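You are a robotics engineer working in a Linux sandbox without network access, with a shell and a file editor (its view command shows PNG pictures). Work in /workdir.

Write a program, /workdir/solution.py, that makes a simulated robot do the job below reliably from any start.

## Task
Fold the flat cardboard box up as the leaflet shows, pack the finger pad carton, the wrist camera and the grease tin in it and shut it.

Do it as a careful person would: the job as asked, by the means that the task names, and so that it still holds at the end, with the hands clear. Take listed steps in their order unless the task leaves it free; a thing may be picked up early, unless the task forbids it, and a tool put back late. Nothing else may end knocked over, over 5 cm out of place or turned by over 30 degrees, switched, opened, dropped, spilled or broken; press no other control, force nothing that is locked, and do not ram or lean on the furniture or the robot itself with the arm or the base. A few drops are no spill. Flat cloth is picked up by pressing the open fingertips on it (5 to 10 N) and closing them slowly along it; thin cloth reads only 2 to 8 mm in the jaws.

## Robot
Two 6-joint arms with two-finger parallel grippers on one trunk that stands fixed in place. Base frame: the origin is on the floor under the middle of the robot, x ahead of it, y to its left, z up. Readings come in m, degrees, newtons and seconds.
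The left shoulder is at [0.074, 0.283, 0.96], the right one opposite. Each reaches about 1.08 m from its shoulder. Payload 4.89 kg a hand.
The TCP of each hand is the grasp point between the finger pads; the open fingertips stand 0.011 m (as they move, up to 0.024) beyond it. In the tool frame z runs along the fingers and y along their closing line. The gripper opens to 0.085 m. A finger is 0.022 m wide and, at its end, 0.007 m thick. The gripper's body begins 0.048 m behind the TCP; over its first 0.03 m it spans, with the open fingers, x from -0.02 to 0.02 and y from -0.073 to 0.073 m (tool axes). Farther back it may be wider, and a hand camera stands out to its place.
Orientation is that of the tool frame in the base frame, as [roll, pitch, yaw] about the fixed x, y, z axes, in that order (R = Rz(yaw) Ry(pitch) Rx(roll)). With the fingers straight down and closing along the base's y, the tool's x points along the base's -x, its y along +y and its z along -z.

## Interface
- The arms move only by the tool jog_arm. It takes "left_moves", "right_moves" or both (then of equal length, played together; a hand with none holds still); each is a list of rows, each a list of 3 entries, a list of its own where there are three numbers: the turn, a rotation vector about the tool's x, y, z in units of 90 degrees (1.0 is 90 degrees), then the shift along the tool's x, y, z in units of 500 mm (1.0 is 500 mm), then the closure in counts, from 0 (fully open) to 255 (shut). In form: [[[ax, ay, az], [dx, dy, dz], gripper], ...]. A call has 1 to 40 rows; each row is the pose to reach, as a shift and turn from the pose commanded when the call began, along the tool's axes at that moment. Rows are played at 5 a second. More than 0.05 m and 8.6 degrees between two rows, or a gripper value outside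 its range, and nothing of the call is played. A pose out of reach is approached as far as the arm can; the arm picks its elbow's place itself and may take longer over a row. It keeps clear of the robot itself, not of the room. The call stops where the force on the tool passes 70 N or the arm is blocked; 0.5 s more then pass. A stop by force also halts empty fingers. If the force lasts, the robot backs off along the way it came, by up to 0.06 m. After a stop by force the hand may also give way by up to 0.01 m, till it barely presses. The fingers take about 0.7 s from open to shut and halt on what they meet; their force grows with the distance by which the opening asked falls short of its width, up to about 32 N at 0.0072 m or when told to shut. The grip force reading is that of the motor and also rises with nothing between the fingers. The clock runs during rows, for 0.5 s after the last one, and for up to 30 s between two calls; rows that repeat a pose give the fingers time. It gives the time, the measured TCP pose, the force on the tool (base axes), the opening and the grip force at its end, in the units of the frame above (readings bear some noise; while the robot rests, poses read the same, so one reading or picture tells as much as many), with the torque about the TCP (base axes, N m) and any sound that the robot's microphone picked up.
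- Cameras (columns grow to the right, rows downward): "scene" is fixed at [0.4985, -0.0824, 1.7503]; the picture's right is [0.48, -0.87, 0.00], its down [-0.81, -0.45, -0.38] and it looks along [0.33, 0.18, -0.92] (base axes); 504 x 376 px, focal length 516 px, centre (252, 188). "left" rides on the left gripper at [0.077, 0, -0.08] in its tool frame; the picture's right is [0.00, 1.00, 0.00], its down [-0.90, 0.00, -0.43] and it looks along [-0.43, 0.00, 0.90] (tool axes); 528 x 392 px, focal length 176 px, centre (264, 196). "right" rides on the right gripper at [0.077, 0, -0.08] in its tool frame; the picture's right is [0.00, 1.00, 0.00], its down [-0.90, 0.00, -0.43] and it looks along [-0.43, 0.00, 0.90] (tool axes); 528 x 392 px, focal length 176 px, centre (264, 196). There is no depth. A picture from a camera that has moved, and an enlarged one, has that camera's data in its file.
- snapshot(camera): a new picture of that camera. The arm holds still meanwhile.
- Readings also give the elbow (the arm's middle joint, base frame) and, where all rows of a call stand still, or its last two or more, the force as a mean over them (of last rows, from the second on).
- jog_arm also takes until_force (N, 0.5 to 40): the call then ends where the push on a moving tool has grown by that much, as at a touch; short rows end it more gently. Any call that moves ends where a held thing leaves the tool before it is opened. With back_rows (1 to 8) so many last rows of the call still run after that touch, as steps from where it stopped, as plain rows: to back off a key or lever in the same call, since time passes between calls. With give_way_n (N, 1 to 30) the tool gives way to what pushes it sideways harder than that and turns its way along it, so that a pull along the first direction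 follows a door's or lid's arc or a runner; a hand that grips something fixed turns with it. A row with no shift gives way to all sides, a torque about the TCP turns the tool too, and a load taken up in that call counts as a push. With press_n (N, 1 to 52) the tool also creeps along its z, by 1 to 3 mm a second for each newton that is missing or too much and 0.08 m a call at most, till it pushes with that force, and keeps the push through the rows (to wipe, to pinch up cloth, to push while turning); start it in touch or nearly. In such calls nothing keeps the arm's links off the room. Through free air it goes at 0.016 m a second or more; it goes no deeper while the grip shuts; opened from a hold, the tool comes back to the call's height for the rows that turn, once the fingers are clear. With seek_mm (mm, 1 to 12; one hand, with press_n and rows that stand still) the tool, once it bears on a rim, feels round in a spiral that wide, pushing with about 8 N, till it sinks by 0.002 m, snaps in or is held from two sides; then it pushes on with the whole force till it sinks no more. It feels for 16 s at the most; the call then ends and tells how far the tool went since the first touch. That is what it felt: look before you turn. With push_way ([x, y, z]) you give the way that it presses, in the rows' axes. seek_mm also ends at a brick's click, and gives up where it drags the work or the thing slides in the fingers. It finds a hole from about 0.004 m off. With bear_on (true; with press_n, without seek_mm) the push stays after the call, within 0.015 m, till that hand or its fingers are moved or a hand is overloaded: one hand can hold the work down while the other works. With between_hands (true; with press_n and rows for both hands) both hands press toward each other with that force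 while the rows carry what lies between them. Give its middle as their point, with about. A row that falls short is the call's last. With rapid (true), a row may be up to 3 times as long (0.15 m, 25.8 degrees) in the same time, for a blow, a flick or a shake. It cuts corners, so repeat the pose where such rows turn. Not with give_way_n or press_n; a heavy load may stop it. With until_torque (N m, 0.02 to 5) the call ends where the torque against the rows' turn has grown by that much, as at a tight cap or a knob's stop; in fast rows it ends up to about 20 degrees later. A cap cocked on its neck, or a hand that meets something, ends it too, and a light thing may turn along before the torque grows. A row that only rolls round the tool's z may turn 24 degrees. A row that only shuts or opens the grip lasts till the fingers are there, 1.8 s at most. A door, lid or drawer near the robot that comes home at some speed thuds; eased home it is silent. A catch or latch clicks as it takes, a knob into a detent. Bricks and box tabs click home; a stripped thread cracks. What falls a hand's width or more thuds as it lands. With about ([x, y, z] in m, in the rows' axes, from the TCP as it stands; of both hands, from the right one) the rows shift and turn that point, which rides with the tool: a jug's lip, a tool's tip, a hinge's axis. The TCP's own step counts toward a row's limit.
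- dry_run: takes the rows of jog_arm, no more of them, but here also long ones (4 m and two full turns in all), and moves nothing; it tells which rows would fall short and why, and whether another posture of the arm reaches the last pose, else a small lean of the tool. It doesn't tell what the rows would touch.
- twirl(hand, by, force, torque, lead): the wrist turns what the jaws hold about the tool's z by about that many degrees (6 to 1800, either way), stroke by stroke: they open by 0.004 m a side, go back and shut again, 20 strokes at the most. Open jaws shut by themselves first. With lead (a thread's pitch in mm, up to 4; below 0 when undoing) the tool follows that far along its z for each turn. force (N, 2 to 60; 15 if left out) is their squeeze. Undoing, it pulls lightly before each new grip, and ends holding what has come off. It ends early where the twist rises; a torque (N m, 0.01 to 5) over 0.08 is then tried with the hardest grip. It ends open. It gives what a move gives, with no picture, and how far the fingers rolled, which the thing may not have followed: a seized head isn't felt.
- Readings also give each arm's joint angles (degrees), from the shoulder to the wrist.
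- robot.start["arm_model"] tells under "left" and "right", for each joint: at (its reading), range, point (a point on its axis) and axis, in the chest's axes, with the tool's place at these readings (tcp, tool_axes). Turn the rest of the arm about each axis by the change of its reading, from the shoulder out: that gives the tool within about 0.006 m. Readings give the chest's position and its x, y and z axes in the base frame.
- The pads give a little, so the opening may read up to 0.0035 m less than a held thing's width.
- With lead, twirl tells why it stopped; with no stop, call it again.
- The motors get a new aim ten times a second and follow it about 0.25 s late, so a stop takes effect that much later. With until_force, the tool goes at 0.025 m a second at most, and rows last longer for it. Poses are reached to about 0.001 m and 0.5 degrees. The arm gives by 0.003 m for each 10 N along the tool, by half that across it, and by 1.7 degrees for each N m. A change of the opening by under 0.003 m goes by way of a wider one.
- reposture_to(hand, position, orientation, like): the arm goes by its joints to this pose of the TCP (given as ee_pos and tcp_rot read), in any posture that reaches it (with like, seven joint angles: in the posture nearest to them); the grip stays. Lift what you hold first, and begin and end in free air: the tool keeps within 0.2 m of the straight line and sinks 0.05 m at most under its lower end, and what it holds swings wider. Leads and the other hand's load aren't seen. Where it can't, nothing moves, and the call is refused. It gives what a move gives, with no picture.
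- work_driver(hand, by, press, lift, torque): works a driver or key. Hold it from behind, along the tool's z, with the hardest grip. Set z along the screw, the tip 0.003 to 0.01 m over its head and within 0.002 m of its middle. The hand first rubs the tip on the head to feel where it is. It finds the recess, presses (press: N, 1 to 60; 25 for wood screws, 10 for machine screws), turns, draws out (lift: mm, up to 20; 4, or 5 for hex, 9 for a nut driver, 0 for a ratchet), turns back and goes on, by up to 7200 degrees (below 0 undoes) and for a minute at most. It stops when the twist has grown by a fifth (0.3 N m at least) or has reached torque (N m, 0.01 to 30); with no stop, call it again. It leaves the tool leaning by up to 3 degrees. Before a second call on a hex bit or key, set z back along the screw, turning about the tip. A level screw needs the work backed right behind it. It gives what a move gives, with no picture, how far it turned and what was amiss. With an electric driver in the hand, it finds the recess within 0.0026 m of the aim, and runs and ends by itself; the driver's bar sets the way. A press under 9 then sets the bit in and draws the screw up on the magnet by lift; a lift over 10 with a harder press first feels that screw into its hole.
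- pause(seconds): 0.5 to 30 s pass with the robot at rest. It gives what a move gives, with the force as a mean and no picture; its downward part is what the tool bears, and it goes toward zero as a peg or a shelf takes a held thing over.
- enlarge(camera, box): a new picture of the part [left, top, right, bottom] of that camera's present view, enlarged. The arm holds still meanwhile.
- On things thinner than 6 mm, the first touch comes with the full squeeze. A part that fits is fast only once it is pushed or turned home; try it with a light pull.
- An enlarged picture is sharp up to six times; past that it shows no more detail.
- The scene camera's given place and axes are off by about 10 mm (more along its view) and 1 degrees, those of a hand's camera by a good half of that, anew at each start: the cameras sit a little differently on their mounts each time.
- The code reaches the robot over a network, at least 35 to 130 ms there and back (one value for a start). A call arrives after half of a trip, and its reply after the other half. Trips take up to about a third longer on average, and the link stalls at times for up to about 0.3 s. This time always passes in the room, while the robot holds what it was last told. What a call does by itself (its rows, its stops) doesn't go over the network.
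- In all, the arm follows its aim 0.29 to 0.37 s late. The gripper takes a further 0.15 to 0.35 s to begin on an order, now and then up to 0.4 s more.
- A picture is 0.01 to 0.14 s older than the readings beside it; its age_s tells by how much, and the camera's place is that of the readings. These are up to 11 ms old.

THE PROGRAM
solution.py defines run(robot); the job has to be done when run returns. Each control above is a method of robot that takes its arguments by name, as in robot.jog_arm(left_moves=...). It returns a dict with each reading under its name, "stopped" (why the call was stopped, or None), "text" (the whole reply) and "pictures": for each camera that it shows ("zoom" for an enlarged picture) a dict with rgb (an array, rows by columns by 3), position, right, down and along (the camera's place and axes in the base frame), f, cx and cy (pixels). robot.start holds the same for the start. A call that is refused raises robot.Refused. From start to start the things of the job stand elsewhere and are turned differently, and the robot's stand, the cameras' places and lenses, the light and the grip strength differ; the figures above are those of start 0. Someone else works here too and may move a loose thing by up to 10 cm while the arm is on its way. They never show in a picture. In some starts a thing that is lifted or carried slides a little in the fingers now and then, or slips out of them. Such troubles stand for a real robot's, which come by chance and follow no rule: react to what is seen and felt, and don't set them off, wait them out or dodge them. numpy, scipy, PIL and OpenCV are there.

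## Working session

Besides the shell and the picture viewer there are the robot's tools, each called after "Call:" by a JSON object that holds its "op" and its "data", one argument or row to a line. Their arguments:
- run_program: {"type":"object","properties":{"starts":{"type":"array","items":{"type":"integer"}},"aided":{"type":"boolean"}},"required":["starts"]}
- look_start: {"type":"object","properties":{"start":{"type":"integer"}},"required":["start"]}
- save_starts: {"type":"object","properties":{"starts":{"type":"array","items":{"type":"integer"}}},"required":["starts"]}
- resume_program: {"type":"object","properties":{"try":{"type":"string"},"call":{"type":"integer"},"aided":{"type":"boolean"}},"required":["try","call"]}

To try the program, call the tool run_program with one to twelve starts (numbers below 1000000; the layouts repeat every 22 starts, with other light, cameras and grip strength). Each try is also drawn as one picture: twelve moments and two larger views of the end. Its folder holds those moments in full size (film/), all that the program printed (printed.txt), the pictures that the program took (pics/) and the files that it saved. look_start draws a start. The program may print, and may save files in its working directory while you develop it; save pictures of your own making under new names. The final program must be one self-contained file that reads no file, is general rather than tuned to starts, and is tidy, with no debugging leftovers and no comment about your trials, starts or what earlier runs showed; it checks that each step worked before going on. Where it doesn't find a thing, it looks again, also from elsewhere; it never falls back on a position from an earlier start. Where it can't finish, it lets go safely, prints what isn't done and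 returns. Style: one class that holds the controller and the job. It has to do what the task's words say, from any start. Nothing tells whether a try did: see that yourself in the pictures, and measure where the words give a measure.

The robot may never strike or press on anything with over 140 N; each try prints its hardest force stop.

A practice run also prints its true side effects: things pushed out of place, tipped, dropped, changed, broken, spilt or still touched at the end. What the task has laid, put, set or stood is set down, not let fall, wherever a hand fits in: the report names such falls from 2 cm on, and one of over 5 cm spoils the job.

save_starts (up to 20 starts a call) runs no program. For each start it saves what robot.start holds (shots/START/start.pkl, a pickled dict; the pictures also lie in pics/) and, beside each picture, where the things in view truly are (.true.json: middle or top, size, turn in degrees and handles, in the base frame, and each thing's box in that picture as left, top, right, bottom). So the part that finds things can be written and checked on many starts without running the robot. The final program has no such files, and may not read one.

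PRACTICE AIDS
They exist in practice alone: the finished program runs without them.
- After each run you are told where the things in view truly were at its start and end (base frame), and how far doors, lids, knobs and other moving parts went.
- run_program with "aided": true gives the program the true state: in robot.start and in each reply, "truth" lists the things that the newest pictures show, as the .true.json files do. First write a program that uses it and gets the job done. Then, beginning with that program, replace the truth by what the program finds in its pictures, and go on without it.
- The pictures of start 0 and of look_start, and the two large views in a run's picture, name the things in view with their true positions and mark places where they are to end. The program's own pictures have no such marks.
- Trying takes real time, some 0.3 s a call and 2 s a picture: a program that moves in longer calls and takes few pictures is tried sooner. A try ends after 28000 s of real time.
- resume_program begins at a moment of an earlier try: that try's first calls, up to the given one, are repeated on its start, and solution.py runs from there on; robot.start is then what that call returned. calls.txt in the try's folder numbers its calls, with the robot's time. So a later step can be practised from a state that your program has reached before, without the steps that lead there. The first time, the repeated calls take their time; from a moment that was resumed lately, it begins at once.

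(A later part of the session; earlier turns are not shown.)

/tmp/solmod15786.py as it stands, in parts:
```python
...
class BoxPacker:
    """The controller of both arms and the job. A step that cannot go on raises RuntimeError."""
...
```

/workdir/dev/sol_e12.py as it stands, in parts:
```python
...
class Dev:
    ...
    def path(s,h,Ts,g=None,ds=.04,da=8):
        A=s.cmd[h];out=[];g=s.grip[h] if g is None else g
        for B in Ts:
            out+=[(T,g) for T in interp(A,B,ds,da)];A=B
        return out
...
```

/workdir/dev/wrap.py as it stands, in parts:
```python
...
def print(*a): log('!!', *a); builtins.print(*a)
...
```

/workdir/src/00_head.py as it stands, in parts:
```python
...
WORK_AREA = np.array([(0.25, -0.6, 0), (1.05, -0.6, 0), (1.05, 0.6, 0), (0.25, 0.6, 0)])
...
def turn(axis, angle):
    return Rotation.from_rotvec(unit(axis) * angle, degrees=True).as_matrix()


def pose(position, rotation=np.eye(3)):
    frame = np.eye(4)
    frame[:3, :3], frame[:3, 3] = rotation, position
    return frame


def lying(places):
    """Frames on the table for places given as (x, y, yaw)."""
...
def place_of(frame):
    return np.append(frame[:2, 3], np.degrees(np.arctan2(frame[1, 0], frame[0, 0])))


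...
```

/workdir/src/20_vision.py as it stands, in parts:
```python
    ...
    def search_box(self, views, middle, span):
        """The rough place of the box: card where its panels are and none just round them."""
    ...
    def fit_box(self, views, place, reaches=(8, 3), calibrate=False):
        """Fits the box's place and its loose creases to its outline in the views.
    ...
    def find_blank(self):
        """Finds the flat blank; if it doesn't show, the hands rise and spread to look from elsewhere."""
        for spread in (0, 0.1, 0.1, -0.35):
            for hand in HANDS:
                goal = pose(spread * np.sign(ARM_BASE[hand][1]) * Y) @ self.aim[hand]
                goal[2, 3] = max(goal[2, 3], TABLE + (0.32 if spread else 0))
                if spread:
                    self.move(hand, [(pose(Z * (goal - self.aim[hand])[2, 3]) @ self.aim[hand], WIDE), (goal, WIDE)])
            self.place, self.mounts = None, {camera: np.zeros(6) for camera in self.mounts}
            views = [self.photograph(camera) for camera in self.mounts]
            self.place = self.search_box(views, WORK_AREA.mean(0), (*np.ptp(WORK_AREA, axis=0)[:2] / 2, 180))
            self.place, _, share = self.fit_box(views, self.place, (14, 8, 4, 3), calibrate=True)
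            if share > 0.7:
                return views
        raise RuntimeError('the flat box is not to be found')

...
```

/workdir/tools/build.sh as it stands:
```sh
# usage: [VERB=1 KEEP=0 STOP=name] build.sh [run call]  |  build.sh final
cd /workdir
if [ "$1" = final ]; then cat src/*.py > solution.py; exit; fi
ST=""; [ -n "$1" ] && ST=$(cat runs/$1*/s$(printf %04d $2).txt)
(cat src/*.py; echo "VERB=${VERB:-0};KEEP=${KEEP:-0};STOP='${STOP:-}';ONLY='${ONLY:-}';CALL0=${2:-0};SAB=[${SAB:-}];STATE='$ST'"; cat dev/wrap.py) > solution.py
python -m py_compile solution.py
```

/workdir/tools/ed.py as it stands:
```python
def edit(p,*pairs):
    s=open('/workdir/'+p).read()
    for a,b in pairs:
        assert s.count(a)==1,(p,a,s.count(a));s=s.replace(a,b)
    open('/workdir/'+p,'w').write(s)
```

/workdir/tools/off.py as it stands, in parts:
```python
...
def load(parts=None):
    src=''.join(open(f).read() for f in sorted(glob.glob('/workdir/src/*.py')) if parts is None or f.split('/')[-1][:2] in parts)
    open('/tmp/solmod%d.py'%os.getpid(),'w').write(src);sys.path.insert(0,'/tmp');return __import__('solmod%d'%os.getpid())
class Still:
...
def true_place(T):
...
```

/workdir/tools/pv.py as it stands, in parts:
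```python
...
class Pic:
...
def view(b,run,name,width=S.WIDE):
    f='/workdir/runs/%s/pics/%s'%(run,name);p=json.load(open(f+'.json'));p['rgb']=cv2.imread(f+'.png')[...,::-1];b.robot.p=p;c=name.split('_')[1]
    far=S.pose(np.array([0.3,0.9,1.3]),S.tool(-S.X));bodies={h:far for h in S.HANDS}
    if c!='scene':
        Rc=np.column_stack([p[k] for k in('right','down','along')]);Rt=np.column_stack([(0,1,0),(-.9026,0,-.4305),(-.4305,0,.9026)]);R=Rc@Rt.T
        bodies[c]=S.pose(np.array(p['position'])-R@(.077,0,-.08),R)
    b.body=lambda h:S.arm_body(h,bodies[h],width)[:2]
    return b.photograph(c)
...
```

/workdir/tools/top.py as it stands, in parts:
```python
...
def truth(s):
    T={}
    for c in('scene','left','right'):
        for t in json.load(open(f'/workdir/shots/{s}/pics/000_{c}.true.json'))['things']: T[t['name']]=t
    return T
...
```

View /tmp/a.png

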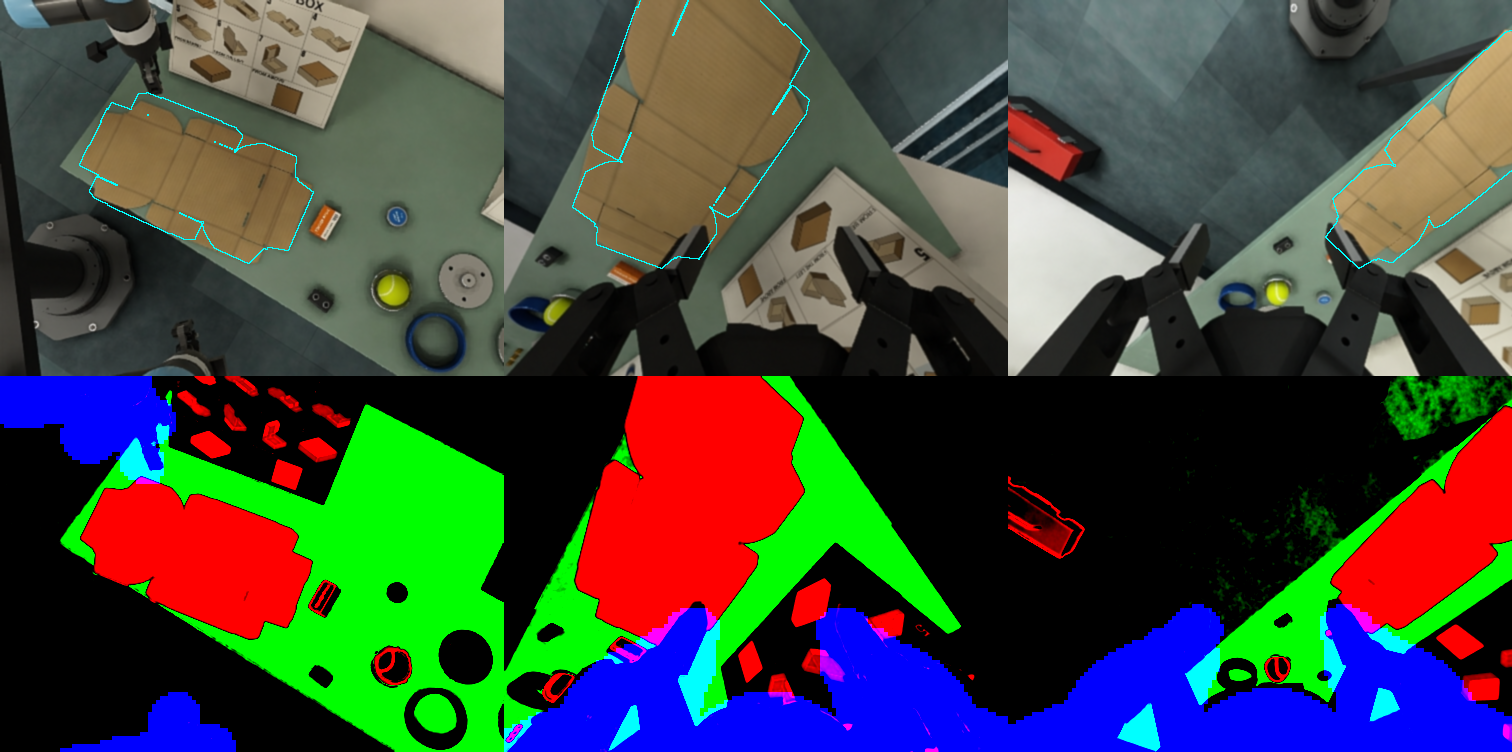

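```bash
cd /workdir && grep -n -A4 "^def place_of" src/00_head.py && python - <<'E'
import sys; sys.path.insert(0,'tools')
from ed import edit
edit('src/20_vision.py',
("""            self.place = self.search_box(views, WORK_AREA.mean(0), (*np.ptp(WORK_AREA, axis=0)[:2] / 2, 180))
            self.place, _, share = self.fit_box(views, self.place, (14, 8, 4, 3), calibrate=True)
            if share > 0.7:
                return views
""","""            rough = self.search_box(views, WORK_AREA.mean(0), (*np.ptp(WORK_AREA, axis=0)[:2] / 2, 180))
            end_for_end = place_of(lying(rough) @ pose(0.145 * Y, turn(Z, 180)))  # the blank looks much the same so
            for place in (rough, end_for_end):
                self.place, _, share = self.fit_box(views, place, (14, 8, 4, 3), calibrate=True)
                if share > 0.7:
                    return views
                self.mounts = dict.fromkeys(self.mounts, np.zeros(6))
"""),
("""            self.place, self.mounts = None, {camera: np.zeros(6) for camera in self.mounts}
""","""            self.place, self.mounts = None, dict.fromkeys(self.mounts, np.zeros(6))
"""))
E
sed -n '/def find_blank/,/def map_all/p' src/20_vision.py
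cat > /tmp/k.py <<'E'
import sys;sys.path.insert(0,'/workdir/tools')
from off import *
S=load();np.set_printoptions(precision=1,suppress=True,linewidth=200)
for s in [2054,343,0,3,7,13,19,2006,2022,2036]:
    b=S.BoxPacker(Still(s));tp=true_place(truth(s));sb=b.search_box
    if s!=2054:
        def f(v,m,sp):
            fl=S.place_of(S.lying(tp)@S.pose(.145*S.Y,S.turn(S.Z,180)));return sb(v,fl,(.04,.04,12))
        b.search_box=f
    sh=[];fit=b.fit_box
    def g(*a,**k): r=fit(*a,**k);sh.append(round(float(r[2]),2));return r
    b.fit_box=g;b.find_blank();print(s,sh,(b.place-tp)*[1e3,1e3,1])
E
python /tmp/k.py
cat > /tmp/h.py <<'E'
import sys;sys.path.insert(0,'/workdir/tools')
from pv import *
b=S.BoxPacker(Pic());run='046_start343'
for n in '001_scene 002_left 003_right'.split(): view(b,run,n)
print(b.table_hues);b.place=np.array([.503,-.334,12.])
names='013_scene 014_left 015_right 017_left 020_left 023_left 026_left 030_right 033_right 035_right 038_right'.split()
vs=[view(b,run,n,0) for n in names]
pl,_,sh=b.fit_box(vs,b.place,(14,8,4,3,3),True);print(pl*1e3,sh)
E
python /tmp/h.py
```

```text
132:def place_of(frame):
133-    return np.append(frame[:2, 3], np.degrees(np.arctan2(frame[1, 0], frame[0, 0])))
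134-
135-
136-def carry(frames, points):
    def find_blank(self):
        """Finds the flat blank; if it doesn't show, the hands rise and spread to look from elsewhere."""
        for spread in (0, 0.1, 0.1, -0.35):
            for hand in HANDS:
                goal = pose(spread * np.sign(ARM_BASE[hand][1]) * Y) @ self.aim[hand]
                goal[2, 3] = max(goal[2, 3], TABLE + (0.32 if spread else 0))
                if spread:
                    self.move(hand, [(pose(Z * (goal - self.aim[hand])[2, 3]) @ self.aim[hand], WIDE), (goal, WIDE)])
            self.place, self.mounts = None, dict.fromkeys(self.mounts, np.zeros(6))
            views = [self.photograph(camera) for camera in self.mounts]
            rough = self.search_box(views, WORK_AREA.mean(0), (*np.ptp(WORK_AREA, axis=0)[:2] / 2, 180))
            end_for_end = place_of(lying(rough) @ pose(0.145 * Y, turn(Z, 180)))  # the blank looks much the same so
            for place in (rough, end_for_end):
                self.place, _, share = self.fit_box(views, place, (14, 8, 4, 3), calibrate=True)
                if share > 0.7:
                    return views
                self.mounts = dict.fromkeys(self.mounts, np.zeros(6))
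        raise RuntimeError('the flat box is not to be found')

    def map_all(self, views):
2054 [0.43, 0.99] [ 6.   0.2 -0.1]
343 [0.38, 0.99] [ 0.5 -1.9  0.2]
0 [0.41, 0.99] [ 2.7 -2.6 -0. ]
3 [0.35, 0.98] [ 3.3  0.  -0.4]
7 [0.38, 0.98] [-2.4 -2.2 -0.1]
13 [0.38, 0.99] [ 2.9 -0.7  0.4]
19 [0.48, 1.0] [ 0.2 -3.1 -0. ]
2006 [0.51, 1.0] [-2.   6.   0.2]
2022 [0.45, 0.99] [0.7 9.6 0. ]
2036 [0.43, 0.96] [-3.6  0.9  0.5]
{'scene': array([0.07, 0.15, 4.29], dtype=float32), 'left': array([0.2 , 0.12, 4.46], dtype=float32), 'right': array([0.09, 0.15, 4.78], dtype=float32)}
[  503.02  -334.91 12488.71] 0.9751745539177658
```

```bash
cd /workdir && timeout 300 python tools/fake.py 4 2>&1 | tail -3; sh tools/build.sh final && python -m py_compile solution.py && awk 'length>120' solution.py | wc -l; md5sum solution.py; cp solution.py dev/solution_047.py
```

```text
4 fns:r17 [slide ln [ -6  -2 -16]] ffs:l17 fnfe:r18 fffe:l18 fnbe:l18 ffbe:l18 sns:r18 sfs:l18 rfw:r17 pfwh:l18 fnw:r18 ffw:l18 ff:l18 rl:l18 pfpc:f18 DRAG (r 42 [-170.  170.    0.]) pfpc:f18 (l 0 44 [-40  36]) pwc:w18 (r 0 30 [48 44]) pgt:g18 (r 0 46 [ 48 -28]) sl:l16 360 44s
0
7950ed3224ea9696c8609d1e123332c0  solution.py
```

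Call:
{"op": "run_program", "data": {
  "starts": [343,353,356,359,364,365,368,369,370,371,372,373],
  "aided": false
}}

```text
start 343: the program ran to its end; ended at 1300 s after 587 calls; force stops 0; side effects: none; picture: runs/050_start343/film.png
truly, at the start (base frame, m): flat cardboard box middle [0.503, -0.334, 0.741], turned 12.0 degrees; finger pad carton middle [0.575, -0.713, 0.75], turned -136.0 degrees; flat cardboard box inside top [0.502, -0.333, 0.743], turned 12.0 degrees; wrist camera middle [0.572, -0.586, 0.749], turned 101.0 degrees; grease tin middle [0.449, -0.6, 0.749], turned 10.0 degrees; flat cardboard box left front ear middle [0.412, -0.47, 0.741], turned to -0.0 degrees (shut 90.0, open 0.0); flat cardboard box left side middle [0.387, -0.36, 0.741], turned to 0.0 degrees (shut 90.0, open 0.0); flat cardboard box right lid wing middle [0.559, -0.092, 0.741], turned to 0.0 degrees (shut 90.0, open 0.0); flat cardboard box front wall middle [0.527, -0.445, 0.741], turned to -0.0 degrees (shut 90.0, open 0.0); flat cardboard box wall top middle [0.534, -0.474, 0.741], turned to -0.0 degrees (shut 90.0, open 0.0); flat cardboard box inner wall middle [0.54, -0.503, 0.741], turned to -0.0 degrees (shut 90.0, open 0.0); flat cardboard box lid flap middle [0.433, -0.017, 0.741], turned to 0.0 degrees (shut 90.0, open 0.0); flat cardboard box lid middle [0.455, -0.118, 0.741], turned to 0.0 degrees (shut 90.0, open 0.0); flat cardboard box right back ear middle [0.594, -0.199, 0.741], turned to 0.0 degrees (shut 90.0, open 0.0); flat cardboard box left back ear middle [0.363, -0.25, 0.741], turned to 0.0 degrees (shut 90.0, open 0.0); tennis ball middle [0.459, -0.72, 0.777], turned -83.0 degrees
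truly, at the end (base frame, m): flat cardboard box wall top middle [0.463, -0.299, 0.795], turned to 87.2 degrees (shut 90.0, open 0.0); flat cardboard box front wall middle [0.464, -0.303, 0.768], turned to 89.5 degrees (shut 90.0, open 0.0); flat cardboard box lid flap middle [0.463, -0.291, 0.772], turned to 87.1 degrees (shut 90.0, open 0.0); flat cardboard box inner wall middle [0.463, -0.295, 0.769], turned to 92.1 degrees (shut 90.0, open 0.0); flat cardboard box lid middle [0.457, -0.209, 0.794], turned to 92.7 degrees (shut 90.0, open 0.0); flat cardboard box left lid wing middle [0.37, -0.218, 0.773], turned to 88.9 degrees (shut 90.0, open 0.0); flat cardboard box back wall middle [0.451, -0.128, 0.768], turned to 87.6 degrees (shut 90.0, open 0.0); flat cardboard box left side middle [0.366, -0.223, 0.768], turned to 89.3 degrees (shut 90.0, open 0.0); flat cardboard box right side middle [0.549, -0.209, 0.768], turned to 89.3 degrees (shut 90.0, open 0.0); tennis ball middle [0.459, -0.72, 0.777], turned -83.0 degrees; odds dish middle [0.459, -0.72, 0.753], turned -83.0 degrees
truly, parts that move: flat cardboard box left front ear turns from 90 (shut) to 0 (open) degrees: -0 at the start, -47.8 to 131.9 on the way, 89.6 at the end; flat cardboard box left side turns from 90 (shut) to 0 (open) degrees: 0 at the start, 0 to 153.1 on the way, 89.3 at the end; flat cardboard box right lid wing turns from 90 (shut) to 0 (open) degrees: 0 at the start, 0 to 169.8 on the way, 88.3 at the end; flat cardboard box front wall turns from 90 (shut) to 0 (open) degrees: -0 at the start, -0.1 to 90.5 on the way, 89.5 at the end; flat cardboard box wall top turns from 90 (shut) to 0 (open) degrees: -0 at the start, -0 to 93.4 on the way, 87.2 at the end; flat cardboard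 box inner wall turns from 90 (shut) to 0 (open) degrees: -0 at the start, -0 to 121.9 on the way, 92.1 at the end; flat cardboard box lid flap turns from 90 (shut) to 0 (open) degrees: 0 at the start, 0 to 113.9 on the way, 87.1 at the end; flat cardboard box lid turns from 90 (shut) to 0 (open) degrees: 0 at the start, -1.1 to 92.7 on the way, 92.7 at the end
The box is folded, packed and shut.

start 353: the program ran to its end; ended at 1168 s after 524 calls; force stops 0; side effects: none; picture: runs/050_start353/film.png
truly, at the start (base frame, m): flat cardboard box middle [0.792, 0.026, 0.741], turned 24.0 degrees; finger pad carton middle [0.979, -0.113, 0.75], turned 90.0 degrees; flat cardboard box inside top [0.791, 0.028, 0.743], turned 24.0 degrees; wrist camera middle [0.965, -0.254, 0.749], turned -67.0 degrees; grease tin middle [0.89, -0.213, 0.749], turned -41.0 degrees; flat cardboard box left lid wing middle [0.603, 0.188, 0.741], turned to 0.0 degrees (shut 90.0, open 0.0); flat cardboard box lid flap middle [0.661, 0.323, 0.741], turned to 0.0 degrees (shut 90.0, open 0.0); flat cardboard box lid middle [0.703, 0.229, 0.741], turned to 0.0 degrees (shut 90.0, open 0.0); flat cardboard box left back ear middle [0.638, 0.081, 0.741], turned to 0.0 degrees (shut 90.0, open 0.0); flat cardboard box back wall middle [0.746, 0.13, 0.741], turned to -0.0 degrees (shut 90.0, open 0.0); flat cardboard box right lid wing middle [0.8, 0.275, 0.741], turned to 0.0 degrees (shut 90.0, open 0.0); flat cardboard box left side middle [0.684, -0.022, 0.741], turned to 0.0 degrees (shut 90.0, open 0.0); flat cardboard box right back ear middle [0.854, 0.177, 0.741], turned to 0.0 degrees (shut 90.0, open 0.0); flat cardboard box right side middle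 [0.9, 0.074, 0.741], turned to 0.0 degrees (shut 90.0, open 0.0); flat cardboard box left front ear middle [0.729, -0.125, 0.741], turned to -0.0 degrees (shut 90.0, open 0.0)
truly, at the end (base frame, m): flat cardboard box wall top middle [0.711, -0.033, 0.795], turned to 86.8 degrees (shut 90.0, open 0.0); flat cardboard box left lid wing middle [0.597, 0.015, 0.774], turned to 88.5 degrees (shut 90.0, open 0.0); flat cardboard box left side middle [0.595, 0.01, 0.768], turned to 89.3 degrees (shut 90.0, open 0.0); flat cardboard box lid middle [0.677, 0.051, 0.794], turned to 92.6 degrees (shut 90.0, open 0.0); flat cardboard box lid flap middle [0.708, -0.025, 0.772], turned to 87.1 degrees (shut 90.0, open 0.0); flat cardboard box inner wall middle [0.71, -0.029, 0.769], turned to 92.4 degrees (shut 90.0, open 0.0); flat cardboard box front wall middle [0.712, -0.036, 0.768], turned to 89.5 degrees (shut 90.0, open 0.0); flat cardboard box back wall middle [0.646, 0.126, 0.768], turned to 87.6 degrees (shut 90.0, open 0.0); flat cardboard box right side middle [0.764, 0.079, 0.768], turned to 89.3 degrees (shut 90.0, open 0.0)
truly, parts that move: flat cardboard box left lid wing turns from 90 (shut) to 0 (open) degrees: 0 at the start, 0 to 171.1 on the way, 88.5 at the end; flat cardboard box lid flap turns from 90 (shut) to 0 (open) degrees: 0 at the start, 0 to 110.6 on the way, 87.1 at the end; flat cardboard box lid turns from 90 (shut) to 0 (open) degrees: 0 at the start, -0.7 to 92.6 on the way, 92.6 at the end; flat cardboard box left back ear turns from 90 (shut) to 0 (open) degrees: 0 at the start, -48.8 to 130.7 on the way, 89.5 at the end; flat cardboard box back wall turns from 90 (shut) to 0 (open) degrees: -0 at the start, -1.8 to 90.5 on the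 way, 87.6 at the end; flat cardboard box right lid wing turns from 90 (shut) to 0 (open) degrees: 0 at the start, 0 to 171 on the way, 88.5 at the end; flat cardboard box left side turns from 90 (shut) to 0 (open) degrees: 0 at the start, 0 to 153.4 on the way, 89.3 at the end; flat cardboard box right back ear turns from 90 (shut) to 0 (open) degrees: 0 at the start, -34.7 to 132.7 on the way, 89.5 at the end
The box is folded, packed and shut.

start 356: the program ran to its end; ended at 1294 s after 570 calls; force stops 0; side effects: none; picture: runs/050_start356/film.png
truly, at the start (base frame, m): flat cardboard box middle [0.686, 0.061, 0.741], turned 59.0 degrees; finger pad carton middle [1.03, -0.056, 0.75], turned 124.0 degrees; flat cardboard box inside top [0.685, 0.062, 0.743], turned 59.0 degrees; wrist camera middle [0.802, -0.185, 0.749], turned 112.0 degrees; grease tin middle [0.891, -0.098, 0.749], turned -49.0 degrees; flat cardboard box right lid wing middle [0.55, 0.27, 0.741], turned to 0.0 degrees (shut 90.0, open 0.0); flat cardboard box lid middle [0.497, 0.176, 0.741], turned to 0.0 degrees (shut 90.0, open 0.0); flat cardboard box right back ear middle [0.651, 0.22, 0.741], turned to 0.0 degrees (shut 90.0, open 0.0); flat cardboard box lid flap middle [0.409, 0.229, 0.741], turned to 0.0 degrees (shut 90.0, open 0.0); flat cardboard box back wall middle [0.589, 0.12, 0.741], turned to -0.0 degrees (shut 90.0, open 0.0); flat cardboard box left lid wing middle [0.438, 0.086, 0.741], turned to 0.0 degrees (shut 90.0, open 0.0); flat cardboard box left side middle [0.625, -0.04, 0.741], turned to 0.0 degrees (shut 90.0, open 0.0); flat cardboard box right side middle [0.748, 0.162, 0.741], turned to 0.0 degrees (shut 90.0,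 open 0.0); flat cardboard box left front ear middle [0.721, -0.098, 0.741], turned to -0.0 degrees (shut 90.0, open 0.0); flat cardboard box left back ear middle [0.529, 0.019, 0.741], turned to 0.0 degrees (shut 90.0, open 0.0)
truly, at the end (base frame, m): flat cardboard box left lid wing middle [0.563, -0.012, 0.772], turned to 88.7 degrees (shut 90.0, open 0.0); flat cardboard box left side middle [0.563, -0.018, 0.768], turned to 89.4 degrees (shut 90.0, open 0.0); flat cardboard box back wall middle [0.569, 0.109, 0.768], turned to 87.7 degrees (shut 90.0, open 0.0); flat cardboard box lid middle [0.625, 0.05, 0.793], turned to 93.3 degrees (shut 90.0, open 0.0); flat cardboard box wall top middle [0.687, -0.015, 0.795], turned to 84.6 degrees (shut 90.0, open 0.0); flat cardboard box lid flap middle [0.681, -0.009, 0.77], turned to 86.5 degrees (shut 90.0, open 0.0); flat cardboard box inner wall middle [0.684, -0.013, 0.769], turned to 94.6 degrees (shut 90.0, open 0.0); flat cardboard box front wall middle [0.689, -0.018, 0.768], turned to 89.5 degrees (shut 90.0, open 0.0); flat cardboard box right side middle [0.696, 0.108, 0.768], turned to 89.4 degrees (shut 90.0, open 0.0)
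truly, parts that move: flat cardboard box right lid wing turns from 90 (shut) to 0 (open) degrees: 0 at the start, 0 to 172 on the way, 89.5 at the end; flat cardboard box lid turns from 90 (shut) to 0 (open) degrees: 0 at the start, -0.7 to 93.3 on the way, 93.3 at the end; flat cardboard box right back ear turns from 90 (shut) to 0 (open) degrees: 0 at the start, -42.5 to 131.4 on the way, 89.6 at the end; flat cardboard box lid flap turns from 90 (shut) to 0 (open) degrees: 0 at the start, 0 to 113.1 on the way, 86.5 at the end; flat cardboard box back wall turns from 90 (shut) to 0 (open) degrees: -0 at the start, -1.8 to 90.5 on the way, 87.7 at the end; flat cardboard box left lid wing turns from 90 (shut) to 0 (open) degrees: 0 at the start, -0.1 to 170.2 on the way, 88.7 at the end; flat cardboard box left side turns from 90 (shut) to 0 (open) degrees: 0 at the start, 0 to 154.8 on the way, 89.4 at the end; flat cardboard box right side turns from 90 (shut) to 0 (open) degrees: 0 at the start, 0 to 151.7 on the way, 89.4 at the end
packing the grease tin: the grease tin is not between the fingers
The box is folded, packed and shut.

start 359: the program ran to its end; ended at 1169 s after 523 calls; force stops 0; side effects: none; picture: runs/050_start359/film.png
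truly, at the start (base frame, m): flat cardboard box middle [0.655, 0.152, 0.741], turned 78.0 degrees; finger pad carton middle [0.821, -0.099, 0.75], turned 156.0 degrees; flat cardboard box inside top [0.654, 0.153, 0.743], turned 78.0 degrees; wrist camera middle [0.73, -0.073, 0.749], turned -110.0 degrees; grease tin middle [0.928, 0.052, 0.749], turned 151.0 degrees; flat cardboard box right side middle [0.681, 0.268, 0.741], turned to -0.0 degrees (shut 90.0, open 0.0); flat cardboard box right back ear middle [0.571, 0.292, 0.741], turned to 0.0 degrees (shut 90.0, open 0.0); flat cardboard box left front ear middle [0.74, 0.013, 0.741], turned to -0.0 degrees (shut 90.0, open 0.0); flat cardboard box right front ear middle [0.791, 0.243, 0.741], turned to -0.0 degrees (shut 90.0, open 0.0); flat cardboard box back wall middle [0.545, 0.177, 0.741], turned to -0.0 degrees (shut 90.0, open 0.0); box leaflet middle [0.898, 0.38, 0.873], turned -44.0 degrees; flat cardboard box left side middle [0.63, 0.037, 0.741], turned to 0.0 degrees (shut 90.0, open 0.0); tennis ball middle [0.957, -0.135, 0.777], turned -42.0 degrees; flat cardboard box front wall middle [0.766, 0.128, 0.741], turned to -0.0 degrees (shut 90.0, open 0.0); flat cardboard box right lid wing middle [0.459, 0.306, 0.741], turned to 0.0 degrees (shut 90.0, open 0.0); flat cardboard box wall top middle [0.795, 0.122, 0.741], turned to -0.0 degrees (shut 90.0, open 0.0)
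truly, at the end (base frame, m): flat cardboard box wall top middle [0.619, 0.079, 0.795], turned to 86.6 degrees (shut 90.0, open 0.0); flat cardboard box front wall middle [0.621, 0.076, 0.768], turned to 89.5 degrees (shut 90.0, open 0.0); flat cardboard box lid flap middle [0.615, 0.086, 0.771], turned to 86.9 degrees (shut 90.0, open 0.0); flat cardboard box inner wall middle [0.617, 0.082, 0.769], turned to 92.7 degrees (shut 90.0, open 0.0); flat cardboard box left lid wing middle [0.5, 0.112, 0.773], turned to 88.5 degrees (shut 90.0, open 0.0); flat cardboard box lid middle [0.575, 0.158, 0.794], turned to 92.9 degrees (shut 90.0, open 0.0); flat cardboard box left side middle [0.498, 0.107, 0.768], turned to 89.4 degrees (shut 90.0, open 0.0); flat cardboard box back wall middle [0.535, 0.228, 0.768], turned to 87.6 degrees (shut 90.0, open 0.0); flat cardboard box right side middle [0.658, 0.196, 0.768], turned to 89.4 degrees (shut 90.0, open 0.0)
truly, parts that move: flat cardboard box right side turns from 90 (shut) to 0 (open) degrees: -0 at the start, -0 to 150.1 on the way, 89.4 at the end; flat cardboard box right back ear turns from 90 (shut) to 0 (open) degrees: 0 at the start, -36.5 to 133.5 on the way, 89.6 at the end; flat cardboard box left front ear turns from 90 (shut) to 0 (open) degrees: -0 at the start, -51.2 to 135.6 on the way, 89.6 at the end; flat cardboard box right front ear turns from 90 (shut) to 0 (open) degrees: -0 at the start, -36.6 to 135.7 on the way, 89.6 at the end; flat cardboard box back wall turns from 90 (shut) to 0 (open) degrees: -0 at the start, -1.8 to 90.5 on the way, 87.6 at the end; flat cardboard box left side turns from 90 (shut) to 0 (open) degrees: 0 at the start, 0 to 154 on the way, 89.4 at the end; flat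 cardboard box front wall turns from 90 (shut) to 0 (open) degrees: -0 at the start, -0.1 to 90.5 on the way, 89.5 at the end; flat cardboard box right lid wing turns from 90 (shut) to 0 (open) degrees: 0 at the start, 0 to 172 on the way, 89.2 at the end
The box is folded, packed and shut.

start 364: the program ran to its end; ended at 1275 s after 567 calls; force stops 0; side effects: none; picture: runs/050_start364/film.png
truly, at the start (base frame, m): flat cardboard box middle [0.708, 0.014, 0.741], turned 31.0 degrees; finger pad carton middle [0.978, -0.146, 0.75], turned -141.0 degrees; flat cardboard box inside top [0.707, 0.015, 0.743], turned 31.0 degrees; wrist camera middle [0.772, -0.25, 0.749], turned 152.0 degrees; grease tin middle [0.941, -0.071, 0.749], turned 167.0 degrees; flat cardboard box lid middle [0.593, 0.203, 0.741], turned to 0.0 degrees (shut 90.0, open 0.0); flat cardboard box left lid wing middle [0.499, 0.15, 0.741], turned to 0.0 degrees (shut 90.0, open 0.0); flat cardboard box lid flap middle [0.539, 0.291, 0.741], turned to 0.0 degrees (shut 90.0, open 0.0); flat cardboard box back wall middle [0.649, 0.111, 0.741], turned to -0.0 degrees (shut 90.0, open 0.0); flat cardboard box right lid wing middle [0.683, 0.262, 0.741], turned to 0.0 degrees (shut 90.0, open 0.0); flat cardboard box left back ear middle [0.548, 0.049, 0.741], turned to 0.0 degrees (shut 90.0, open 0.0); flat cardboard box right back ear middle [0.75, 0.171, 0.741], turned to 0.0 degrees (shut 90.0, open 0.0); flat cardboard box left front ear middle [0.665, -0.144, 0.741], turned to -0.0 degrees (shut 90.0, open 0.0); flat cardboard box left side middle [0.607, -0.048, 0.741], turned to 0.0 degrees (shut 90.0, open 0.0); flat cardboard box right side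 middle [0.809, 0.075, 0.741], turned to 0.0 degrees (shut 90.0, open 0.0); tennis ball middle [0.843, -0.193, 0.777], turned -32.0 degrees
truly, at the end (base frame, m): flat cardboard box left lid wing middle [0.516, -0.054, 0.773], turned to 88.5 degrees (shut 90.0, open 0.0); flat cardboard box left side middle [0.514, -0.06, 0.768], turned to 89.3 degrees (shut 90.0, open 0.0); flat cardboard box wall top middle [0.636, -0.084, 0.795], turned to 86.6 degrees (shut 90.0, open 0.0); flat cardboard box back wall middle [0.548, 0.063, 0.768], turned to 87.6 degrees (shut 90.0, open 0.0); flat cardboard box lid middle [0.589, -0.006, 0.794], turned to 92.6 degrees (shut 90.0, open 0.0); flat cardboard box lid flap middle [0.632, -0.077, 0.772], turned to 87.1 degrees (shut 90.0, open 0.0); flat cardboard box inner wall middle [0.634, -0.081, 0.769], turned to 92.6 degrees (shut 90.0, open 0.0); flat cardboard box front wall middle [0.638, -0.087, 0.768], turned to 89.5 degrees (shut 90.0, open 0.0); flat cardboard box right side middle [0.672, 0.035, 0.768], turned to 89.3 degrees (shut 90.0, open 0.0)
truly, parts that move: flat cardboard box lid turns from 90 (shut) to 0 (open) degrees: 0 at the start, -0.7 to 92.6 on the way, 92.6 at the end; flat cardboard box left lid wing turns from 90 (shut) to 0 (open) degrees: 0 at the start, 0 to 168.3 on the way, 88.5 at the end; flat cardboard box lid flap turns from 90 (shut) to 0 (open) degrees: 0 at the start, 0 to 112.4 on the way, 87.1 at the end; flat cardboard box back wall turns from 90 (shut) to 0 (open) degrees: -0 at the start, -1.8 to 90.5 on the way, 87.6 at the end; flat cardboard box right lid wing turns from 90 (shut) to 0 (open) degrees: 0 at the start, 0 to 171.3 on the way, 88.7 at the end; flat cardboard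 box left back ear turns from 90 (shut) to 0 (open) degrees: 0 at the start, -46.3 to 131.3 on the way, 89.6 at the end; flat cardboard box right back ear turns from 90 (shut) to 0 (open) degrees: 0 at the start, -38.5 to 131.4 on the way, 89.6 at the end; flat cardboard box left front ear turns from 90 (shut) to 0 (open) degrees: -0 at the start, -46.4 to 133.3 on the way, 89.6 at the end
The box is folded, packed and shut.

start 365: the program ran to its end; ended at 1205 s after 540 calls; force stops 0; side effects: none; picture: runs/050_start365/film.png
truly, at the start (base frame, m): flat cardboard box middle [0.503, -0.334, 0.741], turned 12.0 degrees; finger pad carton middle [0.575, -0.713, 0.75], turned -136.0 degrees; flat cardboard box inside top [0.503, -0.332, 0.743], turned 12.0 degrees; wrist camera middle [0.572, -0.586, 0.749], turned 101.0 degrees; grease tin middle [0.449, -0.6, 0.749], turned 10.0 degrees; flat cardboard box lid flap middle [0.433, -0.017, 0.741], turned to 0.0 degrees (shut 90.0, open 0.0); flat cardboard box lid middle [0.455, -0.118, 0.741], turned to 0.0 degrees (shut 90.0, open 0.0); flat cardboard box right lid wing middle [0.559, -0.091, 0.741], turned to 0.0 degrees (shut 90.0, open 0.0); flat cardboard box left lid wing middle [0.349, -0.138, 0.741], turned to 0.0 degrees (shut 90.0, open 0.0); flat cardboard box back wall middle [0.478, -0.223, 0.741], turned to -0.0 degrees (shut 90.0, open 0.0); flat cardboard box right back ear middle [0.594, -0.199, 0.741], turned to 0.0 degrees (shut 90.0, open 0.0); flat cardboard box left back ear middle [0.363, -0.25, 0.741], turned to 0.0 degrees (shut 90.0, open 0.0); tennis ball middle [0.459, -0.72, 0.777], turned -83.0 degrees; housing ring middle [0.42, -0.875, 0.755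], turned -90.0 degrees; odds dish middle [0.459, -0.72, 0.753], turned -83.0 degrees; flat cardboard box right side middle [0.618, -0.309, 0.741], turned to 0.0 degrees (shut 90.0, open 0.0)
truly, at the end (base frame, m): flat cardboard box wall top middle [0.486, -0.294, 0.795], turned to 86.3 degrees (shut 90.0, open 0.0); flat cardboard box front wall middle [0.486, -0.297, 0.768], turned to 89.5 degrees (shut 90.0, open 0.0); flat cardboard box lid flap middle [0.485, -0.285, 0.772], turned to 87.2 degrees (shut 90.0, open 0.0); flat cardboard box inner wall middle [0.486, -0.29, 0.769], turned to 92.9 degrees (shut 90.0, open 0.0); flat cardboard box lid middle [0.48, -0.203, 0.794], turned to 92.5 degrees (shut 90.0, open 0.0); flat cardboard box left lid wing middle [0.393, -0.212, 0.774], turned to 88.6 degrees (shut 90.0, open 0.0); flat cardboard box back wall middle [0.476, -0.123, 0.768], turned to 87.6 degrees (shut 90.0, open 0.0); flat cardboard box left side middle [0.389, -0.216, 0.768], turned to 89.3 degrees (shut 90.0, open 0.0); flat cardboard box right side middle [0.572, -0.205, 0.768], turned to 89.3 degrees (shut 90.0, open 0.0); tennis ball middle [0.459, -0.72, 0.777], turned -83.0 degrees
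truly, parts that move: flat cardboard box lid flap turns from 90 (shut) to 0 (open) degrees: 0 at the start, 0 to 112.4 on the way, 87.2 at the end; flat cardboard box lid turns from 90 (shut) to 0 (open) degrees: 0 at the start, -0.6 to 92.5 on the way, 92.5 at the end; flat cardboard box right lid wing turns from 90 (shut) to 0 (open) degrees: 0 at the start, 0 to 168.4 on the way, 88.6 at the end; flat cardboard box left lid wing turns from 90 (shut) to 0 (open) degrees: 0 at the start, 0 to 167.3 on the way, 88.6 at the end; flat cardboard box back wall turns from 90 (shut) to 0 (open) degrees: -0 at the start, -1.7 to 90.5 on the way, 87.6 at the end; flat cardboard box right back ear turns from 90 (shut) to 0 (open) degrees: 0 at the start, -36.2 to 132.8 on the way, 89.6 at the end; flat cardboard box left back ear turns from 90 (shut) to 0 (open) degrees: 0 at the start, -40.7 to 133.5 on the way, 89.6 at the end; flat cardboard box right side turns from 90 (shut) to 0 (open) degrees: 0 at the start, 0 to 149.9 on the way, 89.3 at the end
The box is folded, packed and shut.

start 368: the program ran to its end; ended at 1268 s after 573 calls; force stops 2, the hardest at 70 N; side effects: none; picture: runs/050_start368/film.png
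truly, at the start (base frame, m): flat cardboard box middle [0.697, 0.033, 0.741], turned 58.0 degrees; finger pad carton middle [0.902, -0.166, 0.75], turned -19.0 degrees; flat cardboard box inside top [0.695, 0.034, 0.743], turned 58.0 degrees; wrist camera middle [0.821, -0.265, 0.749], turned -61.0 degrees; grease tin middle [0.695, -0.214, 0.749], turned -88.0 degrees; flat cardboard box right back ear middle [0.664, 0.193, 0.741], turned to 0.0 degrees (shut 90.0, open 0.0); flat cardboard box right lid wing middle [0.563, 0.244, 0.741], turned to 0.0 degrees (shut 90.0, open 0.0); flat cardboard box back wall middle [0.601, 0.093, 0.741], turned to -0.0 degrees (shut 90.0, open 0.0); flat cardboard box right side middle [0.759, 0.134, 0.741], turned to 0.0 degrees (shut 90.0, open 0.0); flat cardboard box lid middle [0.509, 0.15, 0.741], turned to 0.0 degrees (shut 90.0, open 0.0); flat cardboard box lid flap middle [0.421, 0.205, 0.741], turned to 0.0 degrees (shut 90.0, open 0.0); flat cardboard box left lid wing middle [0.449, 0.061, 0.741], turned to 0.0 degrees (shut 90.0, open 0.0); flat cardboard box left back ear middle [0.539, -0.007, 0.741], turned to 0.0 degrees (shut 90.0, open 0.0); flat cardboard box right front ear middle [0.855, 0.074, 0.741], turned to -0.0 degrees (shut 90.0, open 0.0); box leaflet middle [0.984, 0.141, 0.873], turned -62.0 degrees; flat cardboard box left side middle [0.634, -0.067, 0.741], turned to 0.0 degrees (shut 90.0, open 0.0)
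truly, at the end (base frame, m): flat cardboard box left lid wing middle [0.595, -0.065, 0.773], turned to 88.7 degrees (shut 90.0, open 0.0); flat cardboard box left side middle [0.596, -0.071, 0.768], turned to 89.4 degrees (shut 90.0, open 0.0); flat cardboard box back wall middle [0.57, 0.053, 0.768], turned to 87.6 degrees (shut 90.0, open 0.0); flat cardboard box lid middle [0.639, 0.011, 0.794], turned to 92.8 degrees (shut 90.0, open 0.0); flat cardboard box wall top middle [0.716, -0.037, 0.795], turned to 84.8 degrees (shut 90.0, open 0.0); flat cardboard box right lid wing middle [0.688, 0.083, 0.773], turned to 89.6 degrees (shut 90.0, open 0.0); flat cardboard box right side middle [0.693, 0.085, 0.768], turned to 89.4 degrees (shut 90.0, open 0.0); flat cardboard box inner wall middle [0.712, -0.035, 0.769], turned to 94.4 degrees (shut 90.0, open 0.0); flat cardboard box front wall middle [0.719, -0.039, 0.768], turned to 89.5 degrees (shut 90.0, open 0.0)
truly, parts that move: flat cardboard box right back ear turns from 90 (shut) to 0 (open) degrees: 0 at the start, -38.5 to 131.4 on the way, 89.6 at the end; flat cardboard box right lid wing turns from 90 (shut) to 0 (open) degrees: 0 at the start, 0 to 170.4 on the way, 89.6 at the end; flat cardboard box back wall turns from 90 (shut) to 0 (open) degrees: -0 at the start, -1.8 to 90.5 on the way, 87.6 at the end; flat cardboard box right side turns from 90 (shut) to 0 (open) degrees: 0 at the start, 0 to 150.5 on the way, 89.4 at the end; flat cardboard box lid turns from 90 (shut) to 0 (open) degrees: 0 at the start, -0.7 to 92.8 on the way, 92.8 at the end; flat cardboard box lid flap turns from 90 (shut) to 0 (open) degrees: 0 at the start, 0 to 111.2 on the way, 87 at the end; flat cardboard box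 left lid wing turns from 90 (shut) to 0 (open) degrees: 0 at the start, 0 to 171.2 on the way, 88.7 at the end; flat cardboard box left back ear turns from 90 (shut) to 0 (open) degrees: 0 at the start, -51.1 to 131.8 on the way, 89.6 at the end
folding the flap: stopped in row 5 (left hand): the force on the tool passed its limit at 70 N (the readings are from after the stop); the commanded pose is now the measured one
shutting the lid: stopped in row 2 (right hand): the force on the tool passed its limit at 70 N (the readings are from after the stop); the commanded pose is now the measured one
The box is folded, packed and shut.

start 369: the program ran to its end; ended at 1230 s after 541 calls; force stops 0; side effects: none; picture: runs/050_start369/film.png
truly, at the start (base frame, m): flat cardboard box middle [0.655, 0.044, 0.741], turned 50.0 degrees; finger pad carton middle [0.868, -0.116, 0.75], turned -63.0 degrees; flat cardboard box inside top [0.654, 0.045, 0.743], turned 50.0 degrees; wrist camera middle [0.845, -0.232, 0.749], turned -42.0 degrees; grease tin middle [0.924, 0.017, 0.749], turned 163.0 degrees; flat cardboard box back wall middle [0.568, 0.117, 0.741], turned to -0.0 degrees (shut 90.0, open 0.0); flat cardboard box lid middle [0.485, 0.187, 0.741], turned to 0.0 degrees (shut 90.0, open 0.0); flat cardboard box left front ear middle [0.665, -0.118, 0.741], turned to -0.0 degrees (shut 90.0, open 0.0); flat cardboard box right back ear middle [0.645, 0.207, 0.741], turned to 0.0 degrees (shut 90.0, open 0.0); flat cardboard box right lid wing middle [0.552, 0.271, 0.741], turned to 0.0 degrees (shut 90.0, open 0.0); flat cardboard box left back ear middle [0.493, 0.026, 0.741], turned to 0.0 degrees (shut 90.0, open 0.0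); flat cardboard box left side middle [0.579, -0.046, 0.741], turned to -0.0 degrees (shut 90.0, open 0.0); flat cardboard box left lid wing middle [0.414, 0.106, 0.741], turned to 0.0 degrees (shut 90.0, open 0.0); flat cardboard box lid flap middle [0.406, 0.253, 0.741], turned to 0.0 degrees (shut 90.0, open 0.0); flat cardboard box right side middle [0.731, 0.135, 0.741], turned to 0.0 degrees (shut 90.0, open 0.0); flat cardboard box front wall middle [0.742, -0.028, 0.741], turned to -0.0 degrees (shut 90.0, open 0.0)
truly, at the end (base frame, m): flat cardboard box left lid wing middle [0.589, -0.011, 0.773], turned to 88.4 degrees (shut 90.0, open 0.0); flat cardboard box left side middle [0.589, -0.016, 0.768], turned to 89.4 degrees (shut 90.0, open 0.0); flat cardboard box back wall middle [0.598, 0.11, 0.768], turned to 87.6 degrees (shut 90.0, open 0.0); flat cardboard box wall top middle [0.713, -0.017, 0.795], turned to 88.3 degrees (shut 90.0, open 0.0); flat cardboard box lid middle [0.652, 0.051, 0.794], turned to 92.9 degrees (shut 90.0, open 0.0); flat cardboard box lid flap middle [0.707, -0.01, 0.771], turned to 86.8 degrees (shut 90.0, open 0.0); flat cardboard box inner wall middle [0.71, -0.014, 0.769], turned to 90.9 degrees (shut 90.0, open 0.0); flat cardboard box front wall middle [0.715, -0.019, 0.768], turned to 89.5 degrees (shut 90.0, open 0.0); flat cardboard box right side middle [0.725, 0.107, 0.768], turned to 89.4 degrees (shut 90.0, open 0.0)
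truly, parts that move: flat cardboard box back wall turns from 90 (shut) to 0 (open) degrees: -0 at the start, -1.9 to 90.5 on the way, 87.6 at the end; flat cardboard box lid turns from 90 (shut) to 0 (open) degrees: 0 at the start, -0.9 to 92.9 on the way, 92.9 at the end; flat cardboard box left front ear turns from 90 (shut) to 0 (open) degrees: -0 at the start, -55.4 to 134.7 on the way, 89.6 at the end; flat cardboard box right back ear turns from 90 (shut) to 0 (open) degrees: 0 at the start, -43.5 to 131.7 on the way, 89.5 at the end; flat cardboard box right lid wing turns from 90 (shut) to 0 (open) degrees: 0 at the start, 0 to 169.4 on the way, 88.9 at the end; flat cardboard box left back ear turns from 90 (shut) to 0 (open) degrees: 0 at the start, -55.4 to 133.5 on the way, 89.5 at the end; flat cardboard box left side turns from 90 (shut) to 0 (open) degrees: -0 at the start, -0 to 155.3 on the way, 89.4 at the end; flat cardboard box left lid wing turns from 90 (shut) to 0 (open) degrees: 0 at the start, 0 to 167.3 on the way, 88.4 at the end
packing the grease tin: the grease tin is not between the fingers
The box is folded, packed and shut.

start 370: the program ran to its end; ended at 1267 s after 567 calls; force stops 0; side effects: none; picture: runs/050_start370/film.png
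truly, at the start (base frame, m): flat cardboard box middle [0.701, 0.275, 0.741], turned 58.0 degrees; finger pad carton middle [0.89, 0.094, 0.75], turned 38.0 degrees; flat cardboard box inside top [0.7, 0.276, 0.743], turned 58.0 degrees; wrist camera middle [0.873, -0.067, 0.749], turned 162.0 degrees; grease tin middle [1.049, 0.109, 0.749], turned -9.0 degrees; flat cardboard box lid middle [0.514, 0.393, 0.741], turned to 0.0 degrees (shut 90.0, open 0.0); flat cardboard box back wall middle [0.605, 0.336, 0.741], turned to -0.0 degrees (shut 90.0, open 0.0); flat cardboard box left lid wing middle [0.454, 0.304, 0.741], turned to 0.0 degrees (shut 90.0, open 0.0); flat cardboard box right lid wing middle [0.569, 0.486, 0.741], turned to 0.0 degrees (shut 90.0, open 0.0); flat cardboard box lid flap middle [0.427, 0.449, 0.741], turned to 0.0 degrees (shut 90.0, open 0.0); flat cardboard box left back ear middle [0.543, 0.236, 0.741], turned to 0.0 degrees (shut 90.0, open 0.0); flat cardboard box right back ear middle [0.669, 0.435, 0.741], turned to 0.0 degrees (shut 90.0, open 0.0); flat cardboard box left side middle [0.638, 0.175, 0.741], turned to 0.0 degrees (shut 90.0, open 0.0); flat cardboard box right side middle [0.764, 0.375, 0.741], turned to 0.0 degrees (shut 90.0, open 0.0); flat cardboard box front wall middle [0.797, 0.215, 0.741], turned to -0.0 degrees (shut 90.0, open 0.0); flat cardboard box left front ear middle [0.733, 0.115, 0.741], turned to -0.0 degrees (shut 90.0, open 0.0)
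truly, at the end (base frame, m): flat cardboard box wall top middle [0.678, 0.146, 0.795], turned to 86.4 degrees (shut 90.0, open 0.0); flat cardboard box left lid wing middle [0.555, 0.157, 0.773], turned to 88.6 degrees (shut 90.0, open 0.0); flat cardboard box left side middle [0.554, 0.151, 0.768], turned to 89.4 degrees (shut 90.0, open 0.0); flat cardboard box lid flap middle [0.673, 0.153, 0.77], turned to 86.6 degrees (shut 90.0, open 0.0); flat cardboard box front wall middle [0.68, 0.144, 0.768], turned to 89.5 degrees (shut 90.0, open 0.0); flat cardboard box inner wall middle [0.676, 0.149, 0.769], turned to 92.8 degrees (shut 90.0, open 0.0); flat cardboard box lid middle [0.619, 0.215, 0.793], turned to 93.1 degrees (shut 90.0, open 0.0); flat cardboard box back wall middle [0.567, 0.277, 0.768], turned to 87.7 degrees (shut 90.0, open 0.0); flat cardboard box right side middle [0.694, 0.269, 0.768], turned to 89.4 degrees (shut 90.0, open 0.0)
truly, parts that move: flat cardboard box lid turns from 90 (shut) to 0 (open) degrees: 0 at the start, -0.7 to 93.1 on the way, 93.1 at the end; flat cardboard box back wall turns from 90 (shut) to 0 (open) degrees: -0 at the start, -1.9 to 90.5 on the way, 87.7 at the end; flat cardboard box left lid wing turns from 90 (shut) to 0 (open) degrees: 0 at the start, 0 to 170.4 on the way, 88.6 at the end; flat cardboard box right lid wing turns from 90 (shut) to 0 (open) degrees: 0 at the start, 0 to 170.6 on the way, 89.4 at the end; flat cardboard box lid flap turns from 90 (shut) to 0 (open) degrees: 0 at the start, 0 to 115.1 on the way, 86.6 at the end; flat cardboard box left back ear turns from 90 (shut) to 0 (open) degrees: 0 at the start, -54.8 to 131.8 on the way, 89.6 at the end; flat cardboard box right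 back ear turns from 90 (shut) to 0 (open) degrees: 0 at the start, -40.6 to 131.7 on the way, 89.6 at the end; flat cardboard box left side turns from 90 (shut) to 0 (open) degrees: 0 at the start, 0 to 155.2 on the way, 89.4 at the end
packing the finger pad carton: the finger pad carton is not between the fingers
The box is folded, packed and shut.

start 371: the program ran to its end; ended at 1215 s after 549 calls; force stops 0; side effects: none; picture: runs/050_start371/film.png
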